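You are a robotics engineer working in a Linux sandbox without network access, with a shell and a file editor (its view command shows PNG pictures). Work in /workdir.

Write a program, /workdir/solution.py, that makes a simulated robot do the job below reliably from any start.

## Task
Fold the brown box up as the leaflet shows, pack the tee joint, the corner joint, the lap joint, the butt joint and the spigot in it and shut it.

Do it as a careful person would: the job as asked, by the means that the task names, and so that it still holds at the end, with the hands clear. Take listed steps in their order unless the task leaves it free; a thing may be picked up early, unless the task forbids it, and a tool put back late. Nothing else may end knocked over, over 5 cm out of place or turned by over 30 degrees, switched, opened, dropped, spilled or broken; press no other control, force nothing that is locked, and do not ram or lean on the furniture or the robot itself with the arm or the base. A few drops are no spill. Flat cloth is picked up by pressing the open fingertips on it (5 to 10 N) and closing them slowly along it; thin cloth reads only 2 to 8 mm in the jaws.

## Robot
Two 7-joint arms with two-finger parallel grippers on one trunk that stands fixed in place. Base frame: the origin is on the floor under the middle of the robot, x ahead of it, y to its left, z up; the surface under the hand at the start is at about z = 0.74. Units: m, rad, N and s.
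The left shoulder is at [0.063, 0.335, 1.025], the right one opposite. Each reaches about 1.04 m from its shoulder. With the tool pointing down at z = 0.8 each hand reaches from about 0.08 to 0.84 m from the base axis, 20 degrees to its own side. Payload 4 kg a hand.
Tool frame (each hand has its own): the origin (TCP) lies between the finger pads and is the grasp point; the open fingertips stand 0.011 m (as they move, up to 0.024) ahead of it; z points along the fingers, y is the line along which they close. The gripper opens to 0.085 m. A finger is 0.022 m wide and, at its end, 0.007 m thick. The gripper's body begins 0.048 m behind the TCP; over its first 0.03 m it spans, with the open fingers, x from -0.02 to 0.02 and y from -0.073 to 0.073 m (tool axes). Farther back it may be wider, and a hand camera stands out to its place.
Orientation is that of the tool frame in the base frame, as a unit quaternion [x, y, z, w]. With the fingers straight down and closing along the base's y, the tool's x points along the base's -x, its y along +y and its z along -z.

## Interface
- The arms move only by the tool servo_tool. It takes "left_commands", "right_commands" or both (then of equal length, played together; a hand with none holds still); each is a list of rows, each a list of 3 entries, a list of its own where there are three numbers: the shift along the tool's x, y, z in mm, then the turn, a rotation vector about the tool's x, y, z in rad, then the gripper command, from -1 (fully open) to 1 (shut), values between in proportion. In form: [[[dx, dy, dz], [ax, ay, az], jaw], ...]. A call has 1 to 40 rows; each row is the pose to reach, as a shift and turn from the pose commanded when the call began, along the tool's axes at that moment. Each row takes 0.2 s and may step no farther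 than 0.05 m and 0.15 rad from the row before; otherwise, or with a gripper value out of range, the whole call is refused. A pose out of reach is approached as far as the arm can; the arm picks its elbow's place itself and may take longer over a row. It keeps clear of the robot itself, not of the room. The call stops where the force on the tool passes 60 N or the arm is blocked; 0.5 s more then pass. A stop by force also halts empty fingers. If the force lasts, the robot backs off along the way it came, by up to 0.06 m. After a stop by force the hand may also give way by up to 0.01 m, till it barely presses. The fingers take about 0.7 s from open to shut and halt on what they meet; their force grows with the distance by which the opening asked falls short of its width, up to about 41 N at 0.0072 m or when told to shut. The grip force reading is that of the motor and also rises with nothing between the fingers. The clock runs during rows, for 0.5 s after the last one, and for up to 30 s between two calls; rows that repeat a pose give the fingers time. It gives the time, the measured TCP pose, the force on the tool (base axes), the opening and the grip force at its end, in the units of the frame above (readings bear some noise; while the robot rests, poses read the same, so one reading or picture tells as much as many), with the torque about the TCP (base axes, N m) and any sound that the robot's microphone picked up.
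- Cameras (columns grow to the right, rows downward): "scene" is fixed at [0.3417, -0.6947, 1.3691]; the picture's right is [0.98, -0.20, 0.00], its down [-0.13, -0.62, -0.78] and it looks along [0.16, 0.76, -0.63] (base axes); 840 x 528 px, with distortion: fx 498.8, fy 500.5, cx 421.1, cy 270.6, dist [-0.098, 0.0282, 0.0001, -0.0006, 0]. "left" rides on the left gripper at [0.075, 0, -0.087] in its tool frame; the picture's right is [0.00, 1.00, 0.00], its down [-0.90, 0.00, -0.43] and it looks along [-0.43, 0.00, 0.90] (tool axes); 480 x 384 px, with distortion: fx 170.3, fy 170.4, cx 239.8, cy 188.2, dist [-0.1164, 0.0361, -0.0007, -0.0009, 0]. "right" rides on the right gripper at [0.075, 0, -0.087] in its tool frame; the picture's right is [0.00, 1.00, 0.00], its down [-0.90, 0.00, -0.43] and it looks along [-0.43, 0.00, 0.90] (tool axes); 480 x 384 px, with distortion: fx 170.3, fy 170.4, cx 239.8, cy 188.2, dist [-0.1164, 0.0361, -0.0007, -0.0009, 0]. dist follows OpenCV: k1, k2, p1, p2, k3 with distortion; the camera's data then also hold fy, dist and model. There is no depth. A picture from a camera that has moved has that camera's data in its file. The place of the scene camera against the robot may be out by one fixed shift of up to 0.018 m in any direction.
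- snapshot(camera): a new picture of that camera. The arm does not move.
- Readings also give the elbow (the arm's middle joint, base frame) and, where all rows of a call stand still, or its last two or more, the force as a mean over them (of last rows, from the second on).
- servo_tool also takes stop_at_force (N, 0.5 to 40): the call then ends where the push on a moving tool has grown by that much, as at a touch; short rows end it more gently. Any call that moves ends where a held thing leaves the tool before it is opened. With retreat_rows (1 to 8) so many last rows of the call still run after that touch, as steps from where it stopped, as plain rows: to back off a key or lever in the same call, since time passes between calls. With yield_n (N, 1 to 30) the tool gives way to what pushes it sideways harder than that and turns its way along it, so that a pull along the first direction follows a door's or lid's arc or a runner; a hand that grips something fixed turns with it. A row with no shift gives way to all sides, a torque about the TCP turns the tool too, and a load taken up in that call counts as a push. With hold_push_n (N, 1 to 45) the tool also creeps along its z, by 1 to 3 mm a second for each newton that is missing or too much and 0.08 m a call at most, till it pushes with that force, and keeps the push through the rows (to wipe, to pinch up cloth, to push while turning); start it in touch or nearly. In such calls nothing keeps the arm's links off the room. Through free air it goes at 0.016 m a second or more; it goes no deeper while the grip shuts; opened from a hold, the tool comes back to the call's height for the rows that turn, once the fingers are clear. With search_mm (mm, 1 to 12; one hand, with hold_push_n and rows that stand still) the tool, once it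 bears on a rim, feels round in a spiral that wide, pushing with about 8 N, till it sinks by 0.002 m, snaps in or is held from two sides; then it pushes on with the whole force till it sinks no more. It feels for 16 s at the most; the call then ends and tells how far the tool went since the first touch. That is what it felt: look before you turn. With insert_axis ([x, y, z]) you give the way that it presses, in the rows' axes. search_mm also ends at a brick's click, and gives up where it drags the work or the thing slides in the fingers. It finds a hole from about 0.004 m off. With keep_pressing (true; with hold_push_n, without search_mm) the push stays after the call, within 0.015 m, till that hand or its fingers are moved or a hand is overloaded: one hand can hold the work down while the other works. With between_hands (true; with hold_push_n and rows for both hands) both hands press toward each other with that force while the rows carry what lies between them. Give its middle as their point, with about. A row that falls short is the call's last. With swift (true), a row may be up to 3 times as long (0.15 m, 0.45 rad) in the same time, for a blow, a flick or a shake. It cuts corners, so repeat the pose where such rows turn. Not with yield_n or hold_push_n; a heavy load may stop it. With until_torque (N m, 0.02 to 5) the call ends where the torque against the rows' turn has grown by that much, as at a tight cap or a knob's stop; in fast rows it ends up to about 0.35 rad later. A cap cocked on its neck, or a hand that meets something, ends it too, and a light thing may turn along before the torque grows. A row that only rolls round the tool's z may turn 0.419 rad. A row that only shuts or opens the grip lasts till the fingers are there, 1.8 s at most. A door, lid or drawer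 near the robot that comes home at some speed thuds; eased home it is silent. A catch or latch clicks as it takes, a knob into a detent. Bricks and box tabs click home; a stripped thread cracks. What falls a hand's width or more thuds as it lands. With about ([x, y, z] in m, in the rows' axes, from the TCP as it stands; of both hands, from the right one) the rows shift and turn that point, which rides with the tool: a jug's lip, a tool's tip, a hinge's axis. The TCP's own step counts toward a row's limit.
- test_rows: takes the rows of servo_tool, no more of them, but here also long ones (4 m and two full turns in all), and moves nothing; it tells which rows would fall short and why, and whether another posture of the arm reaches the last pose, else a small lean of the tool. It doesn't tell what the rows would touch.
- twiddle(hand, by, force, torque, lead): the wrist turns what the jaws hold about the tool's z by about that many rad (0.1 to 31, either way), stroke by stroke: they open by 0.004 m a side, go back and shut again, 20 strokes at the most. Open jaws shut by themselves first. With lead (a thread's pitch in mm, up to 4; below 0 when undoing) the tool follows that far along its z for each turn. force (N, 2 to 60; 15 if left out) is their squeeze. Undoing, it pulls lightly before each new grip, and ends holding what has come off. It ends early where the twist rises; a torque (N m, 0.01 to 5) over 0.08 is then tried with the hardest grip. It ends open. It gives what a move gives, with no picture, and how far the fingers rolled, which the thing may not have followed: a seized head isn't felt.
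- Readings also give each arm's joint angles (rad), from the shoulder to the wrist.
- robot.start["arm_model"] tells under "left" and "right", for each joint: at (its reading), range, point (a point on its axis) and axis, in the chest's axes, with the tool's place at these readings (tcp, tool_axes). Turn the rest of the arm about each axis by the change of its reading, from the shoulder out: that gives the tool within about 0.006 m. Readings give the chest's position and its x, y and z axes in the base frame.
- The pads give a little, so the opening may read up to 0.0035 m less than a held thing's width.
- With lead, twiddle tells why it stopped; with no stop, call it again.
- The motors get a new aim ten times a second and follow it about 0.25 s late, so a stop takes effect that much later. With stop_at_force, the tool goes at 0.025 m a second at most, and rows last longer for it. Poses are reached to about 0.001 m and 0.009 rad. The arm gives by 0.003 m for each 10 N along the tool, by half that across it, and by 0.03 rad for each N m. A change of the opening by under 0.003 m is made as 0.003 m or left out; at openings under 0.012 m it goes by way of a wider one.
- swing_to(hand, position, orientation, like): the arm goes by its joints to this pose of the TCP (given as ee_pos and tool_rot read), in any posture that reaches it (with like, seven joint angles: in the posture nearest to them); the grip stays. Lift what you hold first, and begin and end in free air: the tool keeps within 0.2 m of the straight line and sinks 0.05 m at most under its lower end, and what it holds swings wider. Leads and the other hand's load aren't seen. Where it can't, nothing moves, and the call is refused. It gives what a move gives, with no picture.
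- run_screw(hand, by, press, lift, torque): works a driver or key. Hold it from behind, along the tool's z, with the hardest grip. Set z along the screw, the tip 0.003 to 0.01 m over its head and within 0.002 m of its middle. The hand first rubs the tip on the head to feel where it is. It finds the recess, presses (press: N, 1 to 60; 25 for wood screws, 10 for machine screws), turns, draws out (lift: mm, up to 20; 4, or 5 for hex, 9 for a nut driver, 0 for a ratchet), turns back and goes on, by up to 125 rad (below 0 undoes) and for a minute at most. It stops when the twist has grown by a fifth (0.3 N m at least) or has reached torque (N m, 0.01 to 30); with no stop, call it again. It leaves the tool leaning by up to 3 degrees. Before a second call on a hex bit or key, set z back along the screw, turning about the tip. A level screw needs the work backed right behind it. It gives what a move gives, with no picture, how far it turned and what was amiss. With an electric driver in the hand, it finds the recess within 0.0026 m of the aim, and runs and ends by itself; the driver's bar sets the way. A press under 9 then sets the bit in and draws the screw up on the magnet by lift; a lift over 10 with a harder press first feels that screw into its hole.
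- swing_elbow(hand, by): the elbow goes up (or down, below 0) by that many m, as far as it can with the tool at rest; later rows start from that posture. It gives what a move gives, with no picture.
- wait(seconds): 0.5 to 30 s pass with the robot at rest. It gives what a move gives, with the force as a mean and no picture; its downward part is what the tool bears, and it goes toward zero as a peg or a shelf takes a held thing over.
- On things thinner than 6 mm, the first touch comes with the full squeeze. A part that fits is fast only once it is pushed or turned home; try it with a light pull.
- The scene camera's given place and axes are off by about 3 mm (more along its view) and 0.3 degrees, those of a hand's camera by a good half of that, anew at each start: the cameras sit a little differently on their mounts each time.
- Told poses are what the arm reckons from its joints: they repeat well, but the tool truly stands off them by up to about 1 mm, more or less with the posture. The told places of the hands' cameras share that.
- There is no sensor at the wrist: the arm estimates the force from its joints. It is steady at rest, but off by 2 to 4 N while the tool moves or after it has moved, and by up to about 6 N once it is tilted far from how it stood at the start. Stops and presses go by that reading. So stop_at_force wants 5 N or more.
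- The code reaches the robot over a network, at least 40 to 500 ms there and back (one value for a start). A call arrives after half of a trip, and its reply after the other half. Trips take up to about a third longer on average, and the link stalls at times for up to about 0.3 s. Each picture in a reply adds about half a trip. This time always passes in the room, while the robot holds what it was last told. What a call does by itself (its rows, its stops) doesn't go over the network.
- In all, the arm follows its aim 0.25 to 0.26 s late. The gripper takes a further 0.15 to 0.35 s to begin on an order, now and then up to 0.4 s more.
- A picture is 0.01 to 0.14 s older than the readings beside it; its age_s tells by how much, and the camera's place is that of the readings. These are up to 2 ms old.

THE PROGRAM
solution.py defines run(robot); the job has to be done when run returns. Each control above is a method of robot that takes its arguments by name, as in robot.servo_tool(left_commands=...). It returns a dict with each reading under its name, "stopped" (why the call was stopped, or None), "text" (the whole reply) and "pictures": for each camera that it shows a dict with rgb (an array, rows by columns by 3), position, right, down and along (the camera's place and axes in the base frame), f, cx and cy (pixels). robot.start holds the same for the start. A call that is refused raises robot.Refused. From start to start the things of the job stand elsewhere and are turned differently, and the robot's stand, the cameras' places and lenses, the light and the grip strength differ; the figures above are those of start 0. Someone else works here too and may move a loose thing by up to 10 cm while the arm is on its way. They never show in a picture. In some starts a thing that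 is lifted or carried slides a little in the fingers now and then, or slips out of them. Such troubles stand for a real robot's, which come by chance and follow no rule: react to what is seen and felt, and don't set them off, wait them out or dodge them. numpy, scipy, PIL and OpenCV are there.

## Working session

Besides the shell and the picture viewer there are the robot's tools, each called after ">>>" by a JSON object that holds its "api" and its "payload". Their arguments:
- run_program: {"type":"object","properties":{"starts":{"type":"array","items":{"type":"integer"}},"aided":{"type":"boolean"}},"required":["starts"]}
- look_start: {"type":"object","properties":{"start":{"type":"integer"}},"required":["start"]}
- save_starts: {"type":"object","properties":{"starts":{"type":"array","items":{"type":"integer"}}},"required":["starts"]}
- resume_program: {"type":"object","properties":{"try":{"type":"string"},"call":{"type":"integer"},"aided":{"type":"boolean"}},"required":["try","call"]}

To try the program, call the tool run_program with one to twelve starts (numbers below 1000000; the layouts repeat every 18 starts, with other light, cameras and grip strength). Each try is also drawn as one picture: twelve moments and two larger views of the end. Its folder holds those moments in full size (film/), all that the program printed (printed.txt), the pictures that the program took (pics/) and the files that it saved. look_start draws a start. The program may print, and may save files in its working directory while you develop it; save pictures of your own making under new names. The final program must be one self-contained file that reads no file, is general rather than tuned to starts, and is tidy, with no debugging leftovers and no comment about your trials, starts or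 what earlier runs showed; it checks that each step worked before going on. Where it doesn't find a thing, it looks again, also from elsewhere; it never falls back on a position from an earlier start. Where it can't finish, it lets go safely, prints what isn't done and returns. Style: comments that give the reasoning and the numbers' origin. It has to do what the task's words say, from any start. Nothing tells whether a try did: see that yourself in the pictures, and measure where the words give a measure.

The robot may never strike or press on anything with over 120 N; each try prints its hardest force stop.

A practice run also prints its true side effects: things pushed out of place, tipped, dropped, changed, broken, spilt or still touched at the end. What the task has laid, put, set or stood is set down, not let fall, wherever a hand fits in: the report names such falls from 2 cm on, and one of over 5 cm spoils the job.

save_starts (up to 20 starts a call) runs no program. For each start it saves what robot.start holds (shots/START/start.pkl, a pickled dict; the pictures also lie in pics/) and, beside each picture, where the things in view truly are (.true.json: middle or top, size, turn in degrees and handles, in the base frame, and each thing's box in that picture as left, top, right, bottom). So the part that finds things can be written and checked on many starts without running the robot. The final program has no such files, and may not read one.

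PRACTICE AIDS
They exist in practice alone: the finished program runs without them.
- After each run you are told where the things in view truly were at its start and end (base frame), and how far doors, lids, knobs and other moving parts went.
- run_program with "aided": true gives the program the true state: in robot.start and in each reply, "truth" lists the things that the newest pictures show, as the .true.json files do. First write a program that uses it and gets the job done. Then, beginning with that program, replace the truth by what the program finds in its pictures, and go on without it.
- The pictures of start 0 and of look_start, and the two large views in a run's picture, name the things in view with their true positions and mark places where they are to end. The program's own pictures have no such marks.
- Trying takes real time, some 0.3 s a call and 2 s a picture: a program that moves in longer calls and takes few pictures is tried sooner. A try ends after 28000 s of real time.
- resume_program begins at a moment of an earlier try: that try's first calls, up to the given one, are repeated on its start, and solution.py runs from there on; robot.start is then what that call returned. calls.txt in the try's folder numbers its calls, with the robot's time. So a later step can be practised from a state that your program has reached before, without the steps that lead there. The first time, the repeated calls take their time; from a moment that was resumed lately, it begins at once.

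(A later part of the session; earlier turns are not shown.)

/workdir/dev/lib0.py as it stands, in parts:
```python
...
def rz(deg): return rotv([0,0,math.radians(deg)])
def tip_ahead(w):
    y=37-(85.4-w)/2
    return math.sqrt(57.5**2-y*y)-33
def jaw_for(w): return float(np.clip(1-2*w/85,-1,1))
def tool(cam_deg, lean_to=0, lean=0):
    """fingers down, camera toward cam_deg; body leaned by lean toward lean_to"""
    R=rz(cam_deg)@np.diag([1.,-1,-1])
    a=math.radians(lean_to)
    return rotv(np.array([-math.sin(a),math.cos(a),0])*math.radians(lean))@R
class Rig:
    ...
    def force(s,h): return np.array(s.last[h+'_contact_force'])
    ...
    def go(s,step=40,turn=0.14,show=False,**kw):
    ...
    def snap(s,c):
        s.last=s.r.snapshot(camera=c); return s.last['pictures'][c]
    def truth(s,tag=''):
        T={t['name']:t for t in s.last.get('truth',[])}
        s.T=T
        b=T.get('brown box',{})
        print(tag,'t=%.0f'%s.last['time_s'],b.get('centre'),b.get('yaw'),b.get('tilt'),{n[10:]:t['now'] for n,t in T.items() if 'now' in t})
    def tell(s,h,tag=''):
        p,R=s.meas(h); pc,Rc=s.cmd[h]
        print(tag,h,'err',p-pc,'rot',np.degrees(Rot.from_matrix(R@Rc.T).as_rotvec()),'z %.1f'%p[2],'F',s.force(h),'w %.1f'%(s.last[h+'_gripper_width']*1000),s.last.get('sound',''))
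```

>>> {"api": "run_program", "payload": {"starts": [5], "aided": true}}

```text
start 5: the program crashed; ended at 24 s after 25 calls; force stops 0; side effects: sample box is still touched; picture: runs/002_start5/film.png
truly, at the start (base frame, m): brown box middle [0.494, -0.084, 0.741], turned -95.0 degrees; tee joint middle [0.483, 0.125, 0.75], turned -62.0 degrees; brown box inside top [0.496, -0.084, 0.743], turned -95.0 degrees; corner joint middle [0.379, 0.106, 0.75], turned -17.0 degrees; lap joint middle [0.58, 0.348, 0.748], turned 3.0 degrees; butt joint middle [0.395, -0.307, 0.747], turned -33.0 degrees; spigot middle [0.644, -0.4, 0.75], turned -117.0 degrees; brown box right back ear middle [0.578, -0.218, 0.741], turned to 0.0 degrees (shut 90.0, open 0.0); brown box right side middle [0.483, -0.209, 0.741], turned to 0.0 degrees (shut 90.0, open 0.0); brown box left side middle [0.506, 0.041, 0.741], turned to 0.0 degrees (shut 90.0, open 0.0); brown box left back ear middle [0.6, 0.032, 0.741], turned to 0.0 degrees (shut 90.0, open 0.0); brown box right lid wing middle [0.672, -0.216, 0.741], turned to 0.0 degrees (shut 90.0, open 0.0); brown box left front ear middle [0.409, 0.05, 0.741], turned to -0.0 degrees (shut 90.0, open 0.0); brown box right front ear middle [0.386, -0.2, 0.741], turned to -0.0 degrees (shut 90.0, open 0.0); brown box left lid wing middle [0.693, 0.013, 0.741], turned to 0.0 degrees (shut 90.0, open 0.0); brown box back wall middle [0.59, -0.093, 0.741], turned to -0.0 degrees (shut 90.0, open 0.0)
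truly, at the end (base frame, m): brown box middle [0.494, -0.084, 0.741], turned -95.0 degrees; tee joint middle [0.483, 0.125, 0.75], turned -62.0 degrees; brown box inside top [0.496, -0.084, 0.743], turned -95.0 degrees; corner joint middle [0.379, 0.106, 0.75], turned -17.0 degrees; lap joint middle [0.58, 0.348, 0.748], turned 3.0 degrees; butt joint middle [0.395, -0.307, 0.747], turned -33.0 degrees; spigot middle [0.644, -0.4, 0.75], turned -117.0 degrees; brown box right side middle [0.483, -0.209, 0.741], turned to 0.0 degrees (shut 90.0, open 0.0); brown box front wall middle [0.399, -0.075, 0.741], turned to 0.0 degrees (shut 90.0, open 0.0); brown box back wall middle [0.59, -0.093, 0.741], turned to 0.0 degrees (shut 90.0, open 0.0); brown box right back ear middle [0.578, -0.218, 0.741], turned to 0.0 degrees (shut 90.0, open 0.0); brown box right front ear middle [0.386, -0.2, 0.742], turned to 0.0 degrees (shut 90.0, open 0.0); brown box left side middle [0.506, 0.041, 0.741], turned to 0.0 degrees (shut 90.0, open 0.0); brown box wall top middle [0.372, -0.073, 0.742], turned to -0.0 degrees (shut 90.0, open 0.0); brown box inner wall middle [0.345, -0.071, 0.742], turned to -0.0 degrees (shut 90.0, open 0.0); brown box left back ear middle [0.6, 0.032, 0.741], turned to 0.0 degrees (shut 90.0, open 0.0)
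truly, parts that move: brown box right back ear turns from 90 (shut) to 0 (open) degrees: 0 at the start, 0 to 0 on the way, 0 at the end; brown box right side turns from 90 (shut) to 0 (open) degrees: 0 at the start, 0 to 0 on the way, 0 at the end; brown box left side turns from 90 (shut) to 0 (open) degrees: 0 at the start, 0 to 0 on the way, 0 at the end; brown box left back ear turns from 90 (shut) to 0 (open) degrees: 0 at the start, 0 to 0 on the way, 0 at the end; brown box right lid wing turns from 90 (shut) to 0 (open) degrees: 0 at the start, 0 to 0 on the way, 0 at the end; brown box left front ear turns from 90 (shut) to 0 (open) degrees: -0 at the start, -0 to -0 on the way, -0 at the end; brown box right front ear turns from 90 (shut) to 0 (open) degrees: -0 at the start, -0 to -0 on the way, 0 at the end; brown box left lid wing turns from 90 (shut) to 0 (open) degrees: 0 at the start, 0 to 0 on the way, 0 at the end
 F [ 0.8 -0.5  0. ] w 0.0 
 left err [-0.7 -0.5 -0.4] rot [0.2 0.  0.2] z 772.4 F [ 1.1 -1.2 -1.2] w 0.0 
 right err [-0.9  0.2 -0.3] rot [-0.1  0.   0.1] z 768.9 F [-0.1  0.6 -0.5] w 0.0 
2 right err [-0.4 -0.1 -0. ] rot [ 0.  0. -0.] z 766.2 F [ 0.1  0.6 -0.2] w 0.0 
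1 right err [ 0.7 -0.   0.5] rot [ 0.  0. -0.] z 765.7 F [0.1 0.2 0.3] w 0.0 
0 right err [ 0.4 -0.1 -0.1] rot [ 0.  0. -0.] z 764.1 F [-0.2  0.5 -0.1] w 0.0 
-1 right err [ 0.4 -0.1  0.5] rot [ 0.  0. -0.] z 763.7 F [0.1 0.  0.2] w 0.0 
-2 right err [ 0.4 -0.   1.5] rot [ 0.  0. -0.] z 763.7 F [-0.2  0.   1.8] w 0.0 
-3 right err [ 0.4 -0.   2.5] rot [-0.1  0.  -0. ] z 763.7 F [-0.7 -0.2  4.1] w 0.0 
-1 right err [ 0.3 -0.   0.5] rot [ 0.  0. -0.] z 763.7 F [ 0.1  0.2 -0.2] w 0.0 
1 right err [ 0.6 -0.   0.6] rot [-0.  -0.1 -0. ] z 765.8 F [ 0.3 -0.2 -0.6] w 0.0 
5 left err [ 0.5 -0.1  0.7] rot [ 0.2 -0.2  0.2] z 768.5 F [2.2 1.1 2.4] w 0.0 
3 left err [ 0.4 -0.1  2.5] rot [ 0.2 -0.2  0.2] z 768.3 F [1.2 1.7 5.2] w 0.0 
2 left err [ 0.4 -0.1  3.4] rot [ 0.2 -0.2  0.2] z 768.2 F [0.9 2.2 7.4] w 0.0 
1 left err [ 0.4 -0.1  4.3] rot [ 0.2 -0.2  0.2] z 768.1 F [0.5 2.8 9.2] w 0.0 
0 left err [ 0.4 -0.2  5.3] rot [ 0.2 -0.2  0.2] z 768.1 F [ 0.1  3.4 10.8] w 0.0 
-1 left err [ 0.4 -0.2  6.2] rot [ 0.2 -0.2  0.2] z 768.0 F [-0.3  3.8 12.4] w 0.0 
160 right err [0.1 0.1 0.6] rot [-0.  -0.1 -0. ] z 765.5 F [ 0.2  0.1 -0.1] w 0.0 
158 right err [-0.7  0.2  0.3] rot [-0.1  0.  -0. ] z 765.2 F [ 0.3 -0.1  0.3] w 0.0 
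157 right err [0.3 0.3 0.5] rot [ 0.  0. -0.] z 765.4 F [-0.1  0.7  1. ] w 0.0 
156 right err [-0.4  0.5  0.7] rot [ 0.  0. -0.] z 765.6 F [-0.5  0.1  1. ] w 0.0 
155 right err [-0.4 -0.5  0.8] rot [ 0.  0. -0.] z 765.7 F [-0.5  0.2  0.9] w 0.0 
5 right err [ 0.4 -0.4  0.6] rot [-0.  -0.1  0.1] z 769.6 F [-0.4 -0.5 -0.3] w 0.0 
5 left err [ 0.4 -0.2  6.2] rot [ 0.2 -0.2  0.2] z 768.0 F [-0.3  3.7 12.7] w 0.0 
Traceback (most recent call last):
  File "solution.py", line 82, in run
    g.snap('scene'); g.truth(a)
                     ~~~~~~~^^^
  File "solution.py", line 57, in truth
    print(tag,'t=%.0f'%s.last['time_s'],b.get('centre'),b.get('yaw'),b.get('tilt'),{n[10:]:t['now'] for n,t in T.items() if 'now' in t})
                       ~~~~~~^^^^^^^^^^
KeyError: 'time_s'
```

```bash
cd /workdir; ls runs/002_start5 runs/002_start5/*/; head -40 runs/002_start5/printed.txt; head -8 runs/002_start5/calls.txt | cut -c1-300
```

```text
runs/002_start5:
calls.txt
film
film.png
pics
printed.txt
solution.py

runs/002_start5/film/:
00_0s.png
01_5s.png
02_5s.png
03_11s.png
04_11s.png
05_17s.png
06_17s.png
07_22s.png
08_22s.png
09_23s.png
10_23s.png
11_24s.png

runs/002_start5/pics/:
000_left.json
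000_left.png
000_right.json
000_right.png
000_scene.json
000_scene.png
003_left.json
003_left.png
004_right.json
004_right.png
029_scene.json
029_scene.png
time_s: 2.4
left_ee_pos: [0.4936, -0.0767, 0.8623]
left_tool_rot: [0.492, 0.854, -0.148, 0.087]
left_contact_force: [1.4, 0.2, -0.9]
left_ft_torque: [0.1, 0.26, -0.02]
left_gripper_width: 0.0
left_grasp_force: 16.7
left_joint angles: [0.066, 1.011, -1.098, 1.473, 0.808, 0.901, 2.958]
left_elbow: [0.413, 0.316, 1.2529]
right_ee_pos: [0.4771, -0.258, 0.8643]
right_tool_rot: [0.044, 0.999, 0.0, 0.0]
right_contact_force: [0.8, -0.5, 0.0]
right_ft_torque: [0.16, -0.04, -0.13]
right_gripper_width: 0.0
right_grasp_force: 18.5
right_joint angles: [-0.435, 0.703, -0.939, 1.834, 0.688, 0.967, 2.248]
right_elbow: [0.3001, -0.4499, 1.3491]
left joints allow a turn about the tool's z of: [0.349, -6.283]
right joints allow a turn about the tool's z of: [6.283, -1.222]
chest position: [0.0001, 0.0, 1.0246]
chest axes: [[1.0, 0.0, 0.0], [0.0, 1.0, 0.0], [0.0, 0.0, 1.0]]
dict_keys(['stopped', 'text', 'time_s', 'left_ee_pos', 'left_tool_rot', 'left_contact_force', 'left_ft_torque', 'left_gripper_width', 'left_grasp_force', 'left_joint angles', 'left_elbow', 'right_ee_pos', 'right_tool_rot', 'right_contact_force', 'right_ft_torque', 'right_gripper_width', 'right_grasp_force', 'right_joint angles', 'right_elbow', "left joints allow a turn about the tool's z of", "right joints allow a turn about the tool's z of", 'chest position', 'chest axes', 'truth', 'pictures']) dict_keys([]) 3.654538869857788
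 left err [-0.4 -1.  -0.5] rot [ 0.2 -0.1  0.1] z 862.3 F [ 1.4  0.2 -0.9] w 0.0 
 right err [-0.4  0.2  0.1] rot [ 0.  0. -0.] z 864.3 F [ 0.8 -0.5  0. ] w 0.0 
 left err [-0.7 -0.5 -0.4] rot [0.2 0.  0.2] z 772.4 F [ 1.1 -1.2 -1.2] w 0.0 
 right err [-0.9  0.2 -0.3] rot [-0.1  0.   0.1] z 768.9 F [-0.1  0.6 -0.5] w 0.0 
2 right err [-0.4 -0.1 -0. ] rot [ 0.  0. -0.] z 766.2 F [ 0.1  0.6 -0.2] w 0.0 
1 right err [ 0.7 -0.   0.5] rot [ 0.  0. -0.] z 765.7 F [0.1 0.2 0.3] w 0.0 
0 right err [ 0.4 -0.1 -0.1] rot [ 0.  0. -0.] z 764.1 F [-0.2  0.5 -0.1] w 0.0 
-1 right err [ 0.4 -0.1  0.5] rot [ 0.  0. -0.] z 763.7 F [0.1 0.  0.2] w 0.0 
-2 right err [ 0.4 -0.   1.5] rot [ 0.  0. -0.] z 763.7 F [-0.2  0.   1.8] w 0.0 
-3 right err [ 0.4 -0.   2.5] rot [-0.1  0.  -0. ] z 763.7 F [-0.7 -0.2  4.1] w 0.0 
-1 right err [ 0.3 -0.   0.5] rot [ 0.  0. -0.] z 763.7 F [ 0.1  0.2 -0.2] w 0.0 
1 right err [ 0.6 -0.   0.6] rot [-0.  -0.1 -0. ] z 765.8 F [ 0.3 -0.2 -0.6] w 0.0 
5 left err [ 0.5 -0.1  0.7] rot [ 0.2 -0.2  0.2] z 768.5 F [2.2 1.1 2.4] w 0.0 
3 left err [ 0.4 -0.1  2.5] rot [ 0.2 -0.2  0.2] z 768.3 F [1.2 1.7 5.2] w 0.0 
2 left err [ 0.4 -0.1  3.4] rot [ 0.2 -0.2  0.2] z 768.2 F [0.9 2.2 7.4] w 0.0 
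1 left err [ 0.4 -0.1  4.3] rot [ 0.2 -0.2  0.2] z 768.1 F [0.5 2.8 9.2] w 0.0 
0 left err [ 0.4 -0.2  5.3] rot [ 0.2 -0.2  0.2] z 768.1 F [ 0.1  3.4 10.8] w 0.0 
-1 left err [ 0.4 -0.2  6.2] rot [ 0.2 -0.2  0.2] z 768.0 F [-0.3  3.8 12.4] w 0.0 
1 2.4 s servo_tool
2 3.9 s servo_tool
3 4.0 s snapshot
4 4.3 s snapshot
5 5.4 s servo_tool
6 6.3 s servo_tool
7 7.2 s servo_tool
8 8.2 s servo_tool
```

View /workdir/runs/002_start5/film.png

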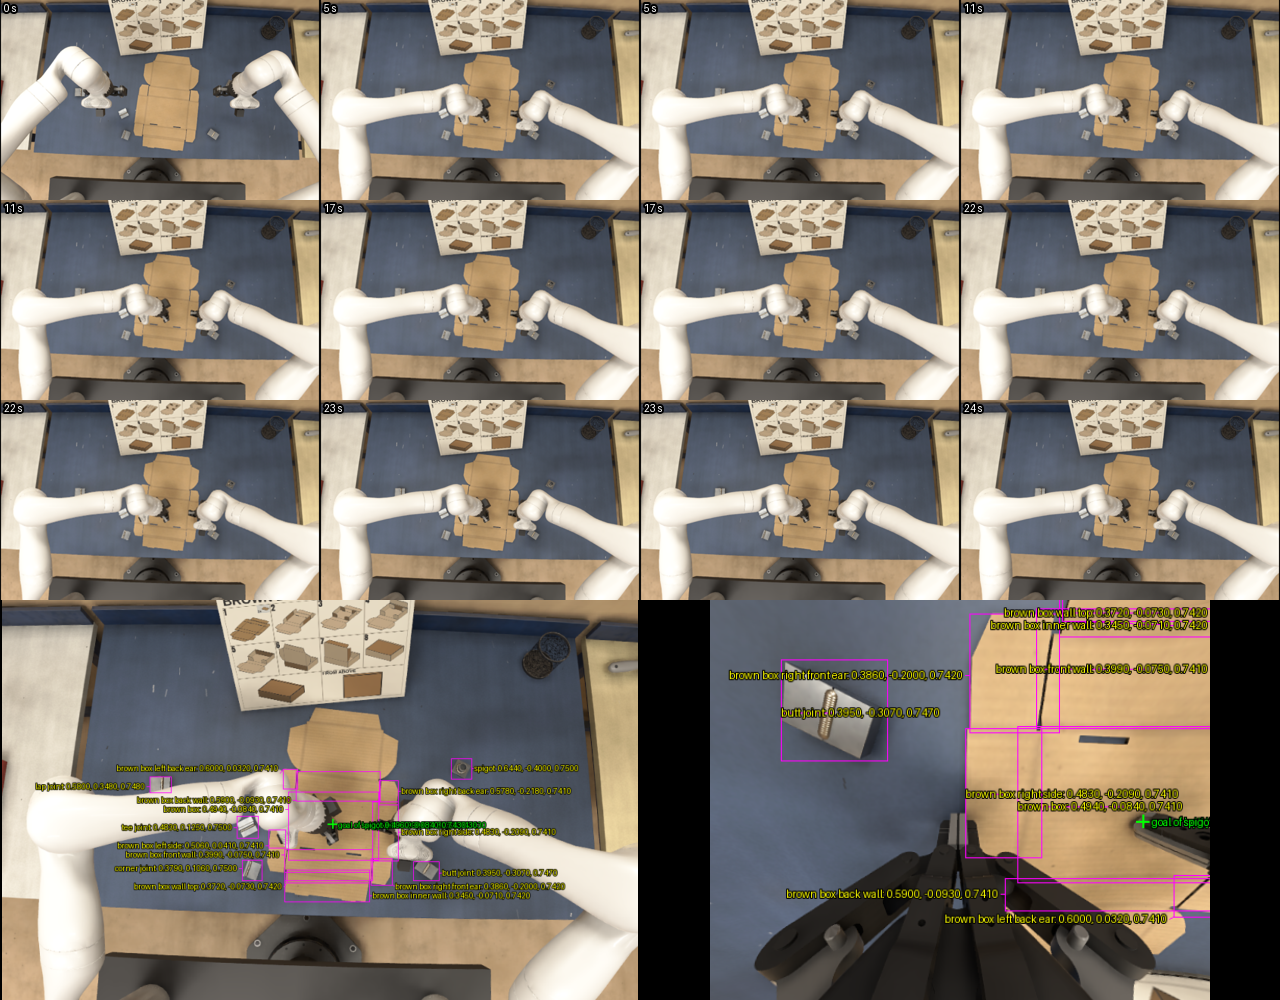

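```bash
cd /workdir/dev; python3 - <<'EOF'
s=open('lib0.py').read()
s=s.replace("s.last=s.r.snapshot(camera=c); return s.last['pictures'][c]","s.shot=s.r.snapshot(camera=c); return s.shot['pictures'][c]")
s=s.replace("for t in s.last.get('truth',[])","for t in s.shot.get('truth',[])")
s=s.replace("return math.sqrt(57.5**2-y*y)-33","return math.sqrt(57.5**2-y*y)-33.4")
open('lib0.py','w').write(s)
EOF
cat > e1.py <<'EOF'
def run(robot):
    t0=time.time()
    g=Rig(robot)
    o=np.array([494.,-84,740]); yaw=-95.4; B=rz(yaw)
    def P(x,y,z,R,w=0): return (o+B@np.array([x,y,z])-R[:,2]*tip_ahead(w),R,w)
    RL=tool(140,90,25); RR=tool(175,-90,0)
    g.go(left=[P(-20,0,100,RL)],right=[P(175,0,100,RR)])
    g.go(left=[P(-20,0,10,RL)],right=[P(165,0,5,RR)])
    g.go(left=[P(-20,0,-3,RL)],right=[P(160,0,0,RR)],step=3)
    g.tell('left'); g.tell('right')
    for x in (157,156,155,154,153):
        g.go(right=[P(x,0,0,RR)]); g.tell('right',x)
        if g.force('right')[1]<-3: break
    d=x-101.6-46.5
    for a in (5,10,15,20,30,45,60):
        r=46.5; ar=math.radians(a)
        g.go(right=[P(101.6+r*math.cos(ar)+d,0,r*math.sin(min(ar,0.4)),RR)],step=3); g.tell('right',a)
        g.snap('right'); g.truth(a)
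    for x in (120,110,104,100,96):
        g.go(right=[P(x,0,25,RR)],step=5); g.tell('right',x)
        g.snap('right'); g.truth(x)
        g.go(right=[P(x+40,0,25,RR)],step=5); g.tell('right',x)
        g.snap('right'); g.truth('rel')
    g.last=robot.wait(seconds=10)
    g.snap('right'); g.truth('rel')
    print(time.time()-t0)
EOF
cat lib0.py e1.py > ../solution.py
```

```text
(no output)
```

>>> {"api": "run_program", "payload": {"starts": [5], "aided": true}}

```text
start 5: the program ran to its end; ended at 58 s after 44 calls; force stops 0; side effects: sample box is still touched; picture: runs/003_start5/film.png
truly, at the start (base frame, m): brown box middle [0.494, -0.084, 0.741], turned -95.0 degrees; tee joint middle [0.483, 0.125, 0.75], turned -62.0 degrees; brown box inside top [0.496, -0.084, 0.743], turned -95.0 degrees; corner joint middle [0.379, 0.106, 0.75], turned -17.0 degrees; lap joint middle [0.58, 0.348, 0.748], turned 3.0 degrees; butt joint middle [0.395, -0.307, 0.747], turned -33.0 degrees; spigot middle [0.644, -0.4, 0.75], turned -117.0 degrees; brown box right back ear middle [0.578, -0.218, 0.741], turned to 0.0 degrees (shut 90.0, open 0.0); brown box right side middle [0.483, -0.209, 0.741], turned to 0.0 degrees (shut 90.0, open 0.0); brown box left side middle [0.506, 0.041, 0.741], turned to 0.0 degrees (shut 90.0, open 0.0); brown box left back ear middle [0.6, 0.032, 0.741], turned to 0.0 degrees (shut 90.0, open 0.0); brown box right lid wing middle [0.672, -0.216, 0.741], turned to 0.0 degrees (shut 90.0, open 0.0); brown box left front ear middle [0.409, 0.05, 0.741], turned to -0.0 degrees (shut 90.0, open 0.0); brown box right front ear middle [0.386, -0.2, 0.741], turned to -0.0 degrees (shut 90.0, open 0.0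); brown box left lid wing middle [0.693, 0.013, 0.741], turned to 0.0 degrees (shut 90.0, open 0.0); brown box back wall middle [0.59, -0.093, 0.741], turned to -0.0 degrees (shut 90.0, open 0.0)
truly, at the end (base frame, m): brown box middle [0.495, -0.085, 0.741], turned -95.0 degrees; tee joint middle [0.483, 0.125, 0.75], turned -62.0 degrees; brown box inside top [0.496, -0.085, 0.743], turned -95.0 degrees; corner joint middle [0.379, 0.106, 0.75], turned -17.0 degrees; lap joint middle [0.58, 0.348, 0.748], turned 3.0 degrees; butt joint middle [0.395, -0.307, 0.747], turned -33.0 degrees; spigot middle [0.644, -0.4, 0.75], turned -117.0 degrees; brown box right side middle [0.483, -0.21, 0.741], turned to 0.0 degrees (shut 90.0, open 0.0); brown box left side middle [0.506, 0.041, 0.741], turned to 0.0 degrees (shut 90.0, open 0.0); brown box front wall middle [0.399, -0.076, 0.741], turned to 0.0 degrees (shut 90.0, open 0.0); brown box back wall middle [0.59, -0.093, 0.741], turned to 0.0 degrees (shut 90.0, open 0.0); brown box right front ear middle [0.386, -0.201, 0.742], turned to 0.0 degrees (shut 90.0, open 0.0); brown box right back ear middle [0.578, -0.218, 0.742], turned to 0.1 degrees (shut 90.0, open 0.0); brown box wall top middle [0.372, -0.073, 0.742], turned to -0.0 degrees (shut 90.0, open 0.0); brown box left back ear middle [0.601, 0.032, 0.742], turned to 0.0 degrees (shut 90.0, open 0.0); brown box left front ear middle [0.409, 0.049, 0.742], turned to 0.0 degrees (shut 90.0, open 0.0)
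truly, parts that move: brown box right back ear turns from 90 (shut) to 0 (open) degrees: 0 at the start, 0 to 0.1 on the way, 0.1 at the end; brown box right side turns from 90 (shut) to 0 (open) degrees: 0 at the start, 0 to 0 on the way, 0 at the end; brown box left side turns from 90 (shut) to 0 (open) degrees: 0 at the start, 0 to 0 on the way, 0 at the end; brown box left back ear turns from 90 (shut) to 0 (open) degrees: 0 at the start, 0 to 0 on the way, 0 at the end; brown box right lid wing turns from 90 (shut) to 0 (open) degrees: 0 at the start, 0 to 0 on the way, 0 at the end; brown box left front ear turns from 90 (shut) to 0 (open) degrees: -0 at the start, -0 to -0 on the way, 0 at the end; brown box right front ear turns from 90 (shut) to 0 (open) degrees: -0 at the start, -0 to -0 on the way, 0 at the end; brown box left lid wing turns from 90 (shut) to 0 (open) degrees: 0 at the start, 0 to 0 on the way, 0 at the end
right front ear': 0.0, 'wall top': -0.0, 'left back ear': 0.0, 'left front ear': 0.0}
110 right err [-0.1 -0.3  0.9] rot [ 0.   0.1 -0.2] z 789.7 F [ 0.4  0.6 -2. ] w 0.0 
rel t=30 [0.494, -0.084, 0.741] -95.0 0 {'right side': 0.0, 'left side': 0.0, 'front wall': 0.0, 'back wall': 0.0, 'right back ear': 0.1, 'right front ear': 0.0, 'wall top': -0.0, 'left back ear': 0.0, 'left front ear': 0.0}
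104 right err [-0.1  0.   0.6] rot [ 0.   0.1 -0.2] z 789.4 F [ 0.9 -0.8  0.8] w 0.0 
104 t=33 [0.494, -0.084, 0.741] -95.0 0 {'right side': 0.0, 'left side': 0.0, 'front wall': 0.0, 'back wall': 0.0, 'right back ear': 0.1, 'right front ear': 0.0, 'wall top': -0.0, 'left back ear': 0.0, 'left front ear': 0.0}
104 right err [-0.3 -0.5  0.4] rot [ 0.   0.1 -0.2] z 789.2 F [2.2 0.3 1.3] w 0.0 
rel t=36 [0.494, -0.084, 0.741] -95.0 0 {'right side': 0.0, 'left side': 0.0, 'front wall': 0.0, 'back wall': 0.0, 'right front ear': 0.0, 'right back ear': 0.1, 'wall top': -0.0, 'left back ear': 0.0, 'left front ear': 0.0}
100 right err [ 0.1 -0.3  0.5] rot [ 0.   0.1 -0.2] z 789.3 F [ 0.8 -1.3 -0.3] w 0.0 
100 t=39 [0.494, -0.084, 0.741] -95.0 0 {'right side': 0.0, 'left side': 0.0, 'front wall': 0.0, 'back wall': 0.0, 'right back ear': 0.1, 'right front ear': 0.0, 'wall top': -0.0, 'left back ear': 0.0, 'left front ear': 0.0}
100 right err [-0.5 -0.5  0.8] rot [ 0.   0.1 -0.2] z 789.6 F [ 0.8 -0.3  0. ] w 0.0 
rel t=41 [0.494, -0.084, 0.741] -95.0 0 {'right side': 0.0, 'left side': 0.0, 'front wall': 0.0, 'back wall': 0.0, 'right front ear': 0.0, 'right back ear': 0.1, 'wall top': -0.0, 'left back ear': 0.0, 'left front ear': 0.0}
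96 right err [-0.4  0.4  0.8] rot [ 0.   0.1 -0.2] z 789.6 F [ 0.6 -0.5  0. ] w 0.0 
96 t=44 [0.494, -0.084, 0.741] -95.0 0 {'right side': 0.0, 'left side': 0.0, 'front wall': 0.0, 'back wall': 0.0, 'right front ear': 0.0, 'right back ear': 0.1, 'wall top': -0.0, 'left back ear': 0.0, 'left front ear': 0.0}
96 right err [ 0.1 -0.1 -0.1] rot [ 0.   0.1 -0.2] z 788.7 F [-0.1  0.5  1.4] w 0.0 
rel t=47 [0.494, -0.084, 0.741] -95.0 0 {'right side': 0.0, 'left side': 0.0, 'front wall': 0.0, 'back wall': 0.0, 'right front ear': 0.0, 'right back ear': 0.1, 'wall top': -0.0, 'left back ear': 0.0, 'left front ear': 0.0}
rel t=58 [0.495, -0.085, 0.741] -95.0 0 {'right side': 0.0, 'left side': 0.0, 'front wall': 0.0, 'back wall': 0.0, 'right front ear': 0.0, 'right back ear': 0.1, 'wall top': -0.0, 'left back ear': 0.0, 'left front ear': 0.0}
144.6274390220642
```

```bash
cd /workdir; grep -v "t=" runs/003_start5/printed.txt | head -16; ls runs/003_start5/pics | grep png | head -30;  python3 -c "
from PIL import Image
import glob
f=sorted(glob.glob('runs/003_start5/pics/*right.png'))[1:4]
W=Image.new('RGB',(1500,500))
for i,x in enumerate(f): W.paste(Image.open(x).crop((190,160,290,260)).resize((500,500),Image.LANCZOS),(500*i,0))
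W.save('/tmp/a.png')"
```

```text
 left err [-0.1 -0.4  8.8] rot [ 0.  -0.1 -0.1] z 767.4 F [-2.4  4.  14.7] w 0.0 
 right err [-0.4 -0.   0.5] rot [ 0.2  0.2 -0. ] z 764.3 F [-0.1 -0.8  0. ] w 0.0 
157 right err [-0.   0.5  0.8] rot [ 0.1  0.2 -0. ] z 764.6 F [ 0.2 -0.4 -0.5] w 0.0 
156 right err [-0.5  0.   0.7] rot [ 0.1  0.2 -0. ] z 764.5 F [ 0.4 -0.9 -0.7] w 0.0 
155 right err [ 0.3 -0.4  0.7] rot [ 0.1  0.2 -0. ] z 764.5 F [-0.6 -1.7  2.2] w 0.0 
154 right err [ 0.2 -0.9  0.9] rot [ 0.1  0.1 -0. ] z 764.7 F [-0.7 -2.2  3.9] w 0.0 
153 right err [-0.  -1.3  1.9] rot [ 0.   0.1 -0.2] z 765.7 F [-0.9 -3.7  5.4] w 0.0 
5 right err [-0.3  0.2 -0.3] rot [ 0.   0.1 -0.2] z 767.6 F [ 0.2 -0.8 -0.7] w 0.0 
10 right err [0.1 0.  0.4] rot [ 0.   0.1 -0.2] z 772.3 F [-0.8  0.   0. ] w 0.0 
15 right err [0.1 0.  0.7] rot [ 0.   0.1 -0.2] z 776.6 F [-1.2 -0.4 -0.8] w 0.0 
20 right err [ 0.1  0.4 -0. ] rot [ 0.   0.1 -0.2] z 779.7 F [ 0.5 -0.6  0.5] w 0.0 
30 right err [-0.5  0.2  0.8] rot [ 0.   0.1 -0.2] z 782.7 F [ 0.5  0.2 -0.4] w 0.0 
45 right err [-0.5  0.5  0.9] rot [ 0.   0.1 -0.2] z 782.8 F [0.7 0.1 0. ] w 0.0 
60 right err [-0.3 -0.4  0.9] rot [ 0.   0.1 -0.2] z 782.8 F [-0.6 -1.  -1. ] w 0.0 
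120 right err [-0.9 -0.   1. ] rot [ 0.   0.1 -0.2] z 789.8 F [-0.2 -0.8  0.9] w 0.0 
120 right err [-0.2 -0.5  0.2] rot [ 0.   0.1 -0.2] z 789.0 F [ 0.6 -0.5 -0.2] w 0.0 
000_left.png
000_right.png
000_scene.png
012_right.png
014_right.png
016_right.png
018_right.png
021_right.png
023_right.png
025_right.png
028_right.png
030_right.png
033_right.png
035_right.png
038_right.png
040_right.png
043_right.png
045_right.png
048_right.png
050_right.png
053_right.png
```

View /tmp/a.png

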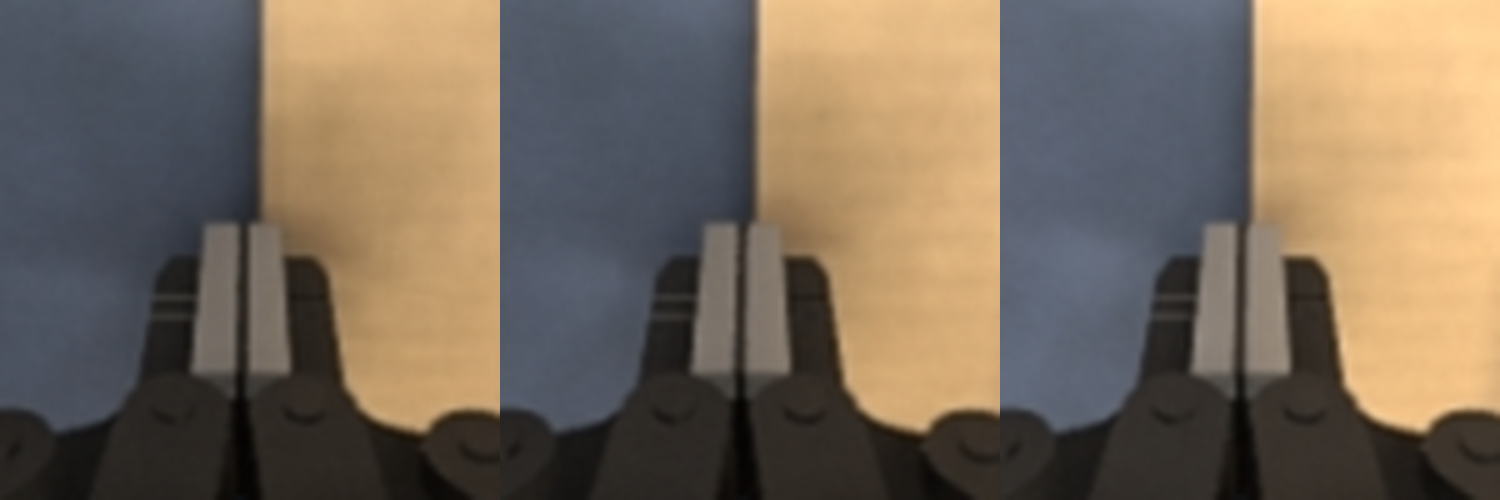

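```bash
cd /workdir/dev; python3 - <<'EOF'
s=open('lib0.py').read()
s=s.replace("{n[10:]:t['now'] for n,t in T.items() if 'now' in t})","{n[10:]:t['now'] for n,t in T.items() if abs(t.get('now',0))>0.3})")
s=s.replace("'rot',np.degrees(Rot.from_matrix(R@Rc.T).as_rotvec()),","")
open('lib0.py','w').write(s)
EOF
cat > e1.py <<'EOF'
def run(robot):
    t0=time.time()
    g=Rig(robot)
    o=np.array([494.,-84,740]); yaw=-95.4; B=rz(yaw)
    def P(x,y,z,R,w=0,off=(0,0)): return (o+B@np.array([x,y,z])-R@np.array([off[0],off[1],tip_ahead(w)]),R,w)
    RL=tool(140,90,25)
    # pad face, right hand: camera toward robot; tool y = base +y => outer finger is at -y
    g.go(left=[P(-40,0,100,RL)],right=[P(175,0,100,tool(180+yaw+90),85)])
    g.go(left=[P(-40,0,10,RL)])
    g.go(left=[P(-40,0,-3,RL)],step=3)
    g.tell('left')
    for lean,w in ((10,60),(30,60)):
        RR=tool(180+yaw+90,yaw,lean); off=(0,-w/2)
        g.go(right=[P(160,0,20,RR,w,off),P(160,0,6,RR,w,off)])
        for z in (3,1,-1):
            g.go(right=[P(156,0,z,RR,w,off)]); g.tell('right',z)
        for x in (151,150,149,148,147):
            g.go(right=[P(x,0,0,RR,w,off)]); g.tell('right',x)
            if g.force('right')[1]<-3: break
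        for dx,z in ((0,2),(0,4),(-1,8),(-4,10),(-8,10)):
            g.go(right=[P(x+dx,0,z,RR,w,off)],step=2); g.tell('right',(dx,z))
        g.snap('right'); g.truth(lean)
        g.go(right=[P(170,0,10,RR,w,off)])
        g.snap('right'); g.truth('rel')
    print(time.time()-t0)
EOF
cat lib0.py e1.py > ../solution.py
```

```text
(no output)
```

>>> {"api": "run_program", "payload": {"starts": [5], "aided": true}}

```text
start 5: the program ran to its end; ended at 34 s after 33 calls; force stops 0; side effects: sample box is still touched; picture: runs/004_start5/film.png
truly, at the start (base frame, m): brown box middle [0.494, -0.084, 0.741], turned -95.0 degrees; tee joint middle [0.483, 0.125, 0.75], turned -62.0 degrees; brown box inside top [0.496, -0.084, 0.743], turned -95.0 degrees; corner joint middle [0.379, 0.106, 0.75], turned -17.0 degrees; lap joint middle [0.58, 0.348, 0.748], turned 3.0 degrees; butt joint middle [0.395, -0.307, 0.747], turned -33.0 degrees; spigot middle [0.644, -0.4, 0.75], turned -117.0 degrees; brown box right back ear middle [0.578, -0.218, 0.741], turned to 0.0 degrees (shut 90.0, open 0.0); brown box right side middle [0.483, -0.209, 0.741], turned to 0.0 degrees (shut 90.0, open 0.0); brown box left side middle [0.506, 0.041, 0.741], turned to 0.0 degrees (shut 90.0, open 0.0); brown box left back ear middle [0.6, 0.032, 0.741], turned to 0.0 degrees (shut 90.0, open 0.0); brown box right lid wing middle [0.672, -0.216, 0.741], turned to 0.0 degrees (shut 90.0, open 0.0); brown box left front ear middle [0.409, 0.05, 0.741], turned to -0.0 degrees (shut 90.0, open 0.0); brown box right front ear middle [0.386, -0.2, 0.741], turned to -0.0 degrees (shut 90.0, open 0.0); brown box left lid wing middle [0.693, 0.013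, 0.741], turned to 0.0 degrees (shut 90.0, open 0.0); brown box back wall middle [0.59, -0.093, 0.741], turned to -0.0 degrees (shut 90.0, open 0.0)
truly, at the end (base frame, m): brown box middle [0.494, -0.084, 0.741], turned -95.0 degrees; tee joint middle [0.483, 0.125, 0.75], turned -62.0 degrees; brown box inside top [0.496, -0.084, 0.743], turned -95.0 degrees; corner joint middle [0.379, 0.106, 0.75], turned -17.0 degrees; lap joint middle [0.58, 0.348, 0.748], turned 3.0 degrees; butt joint middle [0.395, -0.307, 0.747], turned -33.0 degrees; spigot middle [0.644, -0.4, 0.75], turned -117.0 degrees; brown box right side middle [0.483, -0.209, 0.741], turned to 0.0 degrees (shut 90.0, open 0.0); brown box left side middle [0.506, 0.041, 0.741], turned to 0.0 degrees (shut 90.0, open 0.0); brown box right front ear middle [0.386, -0.2, 0.742], turned to -0.0 degrees (shut 90.0, open 0.0); brown box right back ear middle [0.578, -0.218, 0.742], turned to 0.0 degrees (shut 90.0, open 0.0); brown box front wall middle [0.399, -0.076, 0.741], turned to 0.0 degrees (shut 90.0, open 0.0); brown box back wall middle [0.59, -0.093, 0.741], turned to 0.0 degrees (shut 90.0, open 0.0); brown box left back ear middle [0.601, 0.032, 0.742], turned to 0.0 degrees (shut 90.0, open 0.0); brown box left front ear middle [0.409, 0.05, 0.742], turned to 0.0 degrees (shut 90.0, open 0.0); brown box wall top middle [0.372, -0.073, 0.742], turned to -0.0 degrees (shut 90.0, open 0.0)
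truly, parts that move: brown box right back ear turns from 90 (shut) to 0 (open) degrees: 0 at the start, 0 to 0 on the way, 0 at the end; brown box right side turns from 90 (shut) to 0 (open) degrees: 0 at the start, 0 to 10.4 on the way, 0 at the end; brown box left side turns from 90 (shut) to 0 (open) degrees: 0 at the start, 0 to 0 on the way, 0 at the end; brown box left back ear turns from 90 (shut) to 0 (open) degrees: 0 at the start, 0 to 0 on the way, 0 at the end; brown box right lid wing turns from 90 (shut) to 0 (open) degrees: 0 at the start, 0 to 0 on the way, 0 at the end; brown box left front ear turns from 90 (shut) to 0 (open) degrees: -0 at the start, -0 to -0 on the way, 0 at the end; brown box right front ear turns from 90 (shut) to 0 (open) degrees: -0 at the start, -0 to -0 on the way, -0 at the end; brown box left lid wing turns from 90 (shut) to 0 (open) degrees: 0 at the start, 0 to 0 on the way, 0 at the end
 left err [ 0.5 -0.1  8.7] z 767.3 F [-3.1  4.6 14.2] w 0.0 
3 right err [ 0.  -0.4  0.3] z 766.9 F [1.1 0.4 0.8] w 60.0 
1 right err [-0.5  0.1  0.4] z 765.0 F [ 0.3 -0.5  1.1] w 60.0 
-1 right err [0.6 0.1 1.6] z 764.2 F [ 1.8 -1.   4.3] w 60.5 
151 right err [-0.6  0.4  0.8] z 764.4 F [ 0.3 -0.7  0.1] w 60.5 
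150 right err [-0.4 -0.5  0.8] z 764.4 F [ 0.7 -0.3 -0.1] w 60.5 
149 right err [-0.2 -0.   0.8] z 764.4 F [ 0.5 -1.2  0.5] w 60.5 
148 right err [-0.2 -0.7  0.6] z 764.2 F [ 0.7 -2.7  1.6] w 60.8 
147 right err [-0.3 -1.4  0.5] z 764.1 F [-0.7 -3.8  1.4] w 61.1 
(0, 2) right err [-0.3 -1.3  0.1] z 765.7 F [ 1.6 -5.2 -0.7] w 61.1 
(0, 4) right err [-0.2 -1.3 -0.7] z 766.9 F [ 1.3 -5.  -1.7] w 61.1 
(-1, 8) right err [-0.3 -1.7 -0.4] z 771.2 F [ 0.7 -4.9 -1.1] w 61.1 
(-4, 10) right err [-0.6 -4.1 -1.1] z 772.5 F [ 0.9 -8.  -1.9] w 62.1 
(-8, 10) right err [-0.7 -7.1 -1.6] z 772.0 F [ -0.1 -11.3  -1.4] w 62.7 
10 t=19 [0.494, -0.084, 0.741] -95.0 0 {'right side': 10.4}
rel t=21 [0.494, -0.084, 0.741] -95.0 0 {}
3 right err [-0.1  0.4  0.2] z 774.4 F [ 0.1 -2.2  0.6] w 60.0 
1 right err [0.  0.1 1.5] z 773.7 F [ 2.4 -1.8  3.4] w 60.5 
-1 right err [-0.5 -1.   2.1] z 772.3 F [ 0.9 -3.2  4.6] w 60.8 
151 right err [ 0.  -1.3  1.9] z 773.1 F [-0.3 -3.6  5.7] w 60.8 
(0, 2) right err [-0.7 -0.1  0.6] z 773.8 F [ 0.2 -0.5  0.6] w 60.5 
(0, 4) right err [-0.4 -0.5  0.4] z 775.6 F [ 0.6 -0.3  1.3] w 60.5 
(-1, 8) right err [-0.4 -0.6  0.6] z 779.8 F [1.  0.1 1. ] w 60.5 
(-4, 10) right err [-0.  -0.1  0.1] z 781.3 F [1.1 0.4 0.6] w 60.5 
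(-8, 10) right err [-0.2  0.1  0.8] z 782.0 F [0.7 0.2 0.9] w 60.5 
30 t=32 [0.494, -0.084, 0.741] -95.0 0 {}
rel t=33 [0.494, -0.084, 0.741] -95.0 0 {}
82.78264093399048
```

```bash
cd /workdir/dev; cat > e1.py <<'EOF'
def run(robot):
    t0=time.time()
    g=Rig(robot)
    o=np.array([494.,-84,740]); yaw=-95.4; B=rz(yaw)
    def P(x,y,z,R,w=0,off=(0,0)): return (o+B@np.array([x,y,z])-R@np.array([off[0],off[1],tip_ahead(w)]),R,w)
    RL=tool(140,90,25)
    g.go(left=[P(-40,0,100,RL)],right=[P(175,0,100,tool(180+yaw+90),85)])
    g.go(left=[P(-40,0,10,RL)])
    g.go(left=[P(-40,0,-3,RL)],step=3)
    lean,w=8,50
    RR=tool(180+yaw+90,yaw,lean); off=(0,-w/2)
    def A(r,a,d=0):
        a=math.radians(a); return P(101.6+r*math.cos(a)+d*math.sin(a),0,1.5+r*math.sin(a)-d*math.cos(a),RR,w,off)
    g.go(right=[P(160,0,20,RR,w,off),P(156,0,6,RR,w,off)])
    g.go(right=[P(156,0,0,RR,w,off),P(146,0,0,RR,w,off)],step=3); g.tell('right')
    for a0,a1 in ((0,15),(15,30),(30,45),(45,60)):
        g.go(right=[A(44,a,1.5) for a in np.linspace(a0,a1,5)[1:]]); g.tell('right',a1)
    g.snap('right'); g.truth(a1)
    g.go(right=[A(55,60),A(60,10)])
    g.snap('right'); g.truth('rel')
    for a1 in (90,110,130,150):
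        g.go(right=[A(55,15),A(42,20,1.5)]+[A(42,a,1.5) for a in range(30,a1+1,10)],step=10); g.tell('right',a1)
        g.snap('right'); g.truth(a1)
        g.go(right=[A(42,a,1.5) for a in range(a1,19,-10)])
        g.snap('right'); g.truth('rel')
    g.last=robot.wait(seconds=10)
    g.snap('right'); g.truth('rel')
    print(time.time()-t0)
EOF
cat lib0.py e1.py > ../solution.py
```

```text
(no output)
```

>>> {"api": "run_program", "payload": {"starts": [5], "aided": true}}

```text
start 5: the program ran to its end; ended at 56 s after 30 calls; force stops 0; side effects: sample box is still touched; picture: runs/005_start5/film.png
truly, at the start (base frame, m): brown box middle [0.494, -0.084, 0.741], turned -95.0 degrees; tee joint middle [0.483, 0.125, 0.75], turned -62.0 degrees; brown box inside top [0.496, -0.084, 0.743], turned -95.0 degrees; corner joint middle [0.379, 0.106, 0.75], turned -17.0 degrees; lap joint middle [0.58, 0.348, 0.748], turned 3.0 degrees; butt joint middle [0.395, -0.307, 0.747], turned -33.0 degrees; spigot middle [0.644, -0.4, 0.75], turned -117.0 degrees; brown box right back ear middle [0.578, -0.218, 0.741], turned to 0.0 degrees (shut 90.0, open 0.0); brown box right side middle [0.483, -0.209, 0.741], turned to 0.0 degrees (shut 90.0, open 0.0); brown box left side middle [0.506, 0.041, 0.741], turned to 0.0 degrees (shut 90.0, open 0.0); brown box left back ear middle [0.6, 0.032, 0.741], turned to 0.0 degrees (shut 90.0, open 0.0); brown box right lid wing middle [0.672, -0.216, 0.741], turned to 0.0 degrees (shut 90.0, open 0.0); brown box left front ear middle [0.409, 0.05, 0.741], turned to -0.0 degrees (shut 90.0, open 0.0); brown box right front ear middle [0.386, -0.2, 0.741], turned to -0.0 degrees (shut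 90.0, open 0.0); brown box left lid wing middle [0.693, 0.013, 0.741], turned to 0.0 degrees (shut 90.0, open 0.0); brown box back wall middle [0.59, -0.093, 0.741], turned to -0.0 degrees (shut 90.0, open 0.0)
truly, at the end (base frame, m): brown box middle [0.495, -0.085, 0.741], turned -95.0 degrees; tee joint middle [0.483, 0.125, 0.75], turned -62.0 degrees; brown box inside top [0.496, -0.085, 0.743], turned -95.0 degrees; corner joint middle [0.379, 0.106, 0.75], turned -17.0 degrees; lap joint middle [0.58, 0.348, 0.748], turned 3.0 degrees; butt joint middle [0.395, -0.307, 0.747], turned -33.0 degrees; spigot middle [0.644, -0.4, 0.75], turned -117.0 degrees; brown box right side middle [0.483, -0.21, 0.741], turned to 0.0 degrees (shut 90.0, open 0.0); brown box left side middle [0.506, 0.041, 0.741], turned to 0.0 degrees (shut 90.0, open 0.0); brown box right front ear middle [0.386, -0.201, 0.742], turned to -0.0 degrees (shut 90.0, open 0.0); brown box right back ear middle [0.578, -0.218, 0.742], turned to 0.0 degrees (shut 90.0, open 0.0); brown box front wall middle [0.399, -0.076, 0.741], turned to 0.0 degrees (shut 90.0, open 0.0); brown box back wall middle [0.59, -0.093, 0.741], turned to 0.0 degrees (shut 90.0, open 0.0); brown box left back ear middle [0.601, 0.032, 0.742], turned to 0.0 degrees (shut 90.0, open 0.0); brown box left front ear middle [0.409, 0.049, 0.742], turned to 0.0 degrees (shut 90.0, open 0.0); brown box wall top middle [0.372, -0.073, 0.742], turned to -0.0 degrees (shut 90.0, open 0.0)
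truly, parts that move: brown box right back ear turns from 90 (shut) to 0 (open) degrees: 0 at the start, 0 to 0 on the way, 0 at the end; brown box right side turns from 90 (shut) to 0 (open) degrees: 0 at the start, 0 to 0 on the way, 0 at the end; brown box left side turns from 90 (shut) to 0 (open) degrees: 0 at the start, 0 to 0 on the way, 0 at the end; brown box left back ear turns from 90 (shut) to 0 (open) degrees: 0 at the start, 0 to 0 on the way, 0 at the end; brown box right lid wing turns from 90 (shut) to 0 (open) degrees: 0 at the start, 0 to 0 on the way, 0 at the end; brown box left front ear turns from 90 (shut) to 0 (open) degrees: -0 at the start, -0 to -0 on the way, 0 at the end; brown box right front ear turns from 90 (shut) to 0 (open) degrees: -0 at the start, -0 to -0 on the way, -0 at the end; brown box left lid wing turns from 90 (shut) to 0 (open) degrees: 0 at the start, 0 to 0 on the way, 0 at the end
 right err [-0.5 -2.4  0.5] z 764.5 F [-0.9 -5.   0.7] w 51.2 
15 right err [0.  0.9 0.1] z 775.6 F [ 0.4 -0.8 -0.6] w 50.4 
30 right err [0.3 0.1 0.5] z 786.7 F [-0.4 -1.1  0.4] w 50.4 
45 right err [ 0.2 -0.1  1. ] z 796.6 F [-0.2  0.1  0.2] w 50.4 
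60 right err [-0.1  0.3  0.7] z 803.6 F [-0.9 -0.2  0.2] w 50.4 
60 t=14 [0.494, -0.084, 0.741] -95.0 0 {}
rel t=16 [0.494, -0.084, 0.741] -95.0 0 {}
90 right err [0.3 0.4 0.2] z 807.7 F [ 0.8 -0.1  0.4] w 50.4 
90 t=20 [0.494, -0.084, 0.741] -95.0 0 {}
rel t=22 [0.494, -0.084, 0.741] -95.0 0 {}
110 right err [-0.   0.3  0.4] z 805.9 F [ 0.4  0.4 -0.8] w 50.4 
110 t=26 [0.494, -0.084, 0.741] -95.0 0 {}
rel t=29 [0.494, -0.084, 0.741] -95.0 0 {}
130 right err [0.4 0.1 0.1] z 798.8 F [0.  0.  1.5] w 50.4 
130 t=33 [0.494, -0.084, 0.741] -95.0 0 {}
rel t=37 [0.494, -0.084, 0.741] -95.0 0 {}
150 right err [-0.5  0.2  0.1] z 787.9 F [ 1.  -1.6  0.6] w 49.9 
150 t=41 [0.494, -0.084, 0.741] -95.0 0 {}
rel t=45 [0.494, -0.084, 0.741] -95.0 0 {}
rel t=56 [0.495, -0.085, 0.741] -95.0 0 {}
133.0327603816986
```

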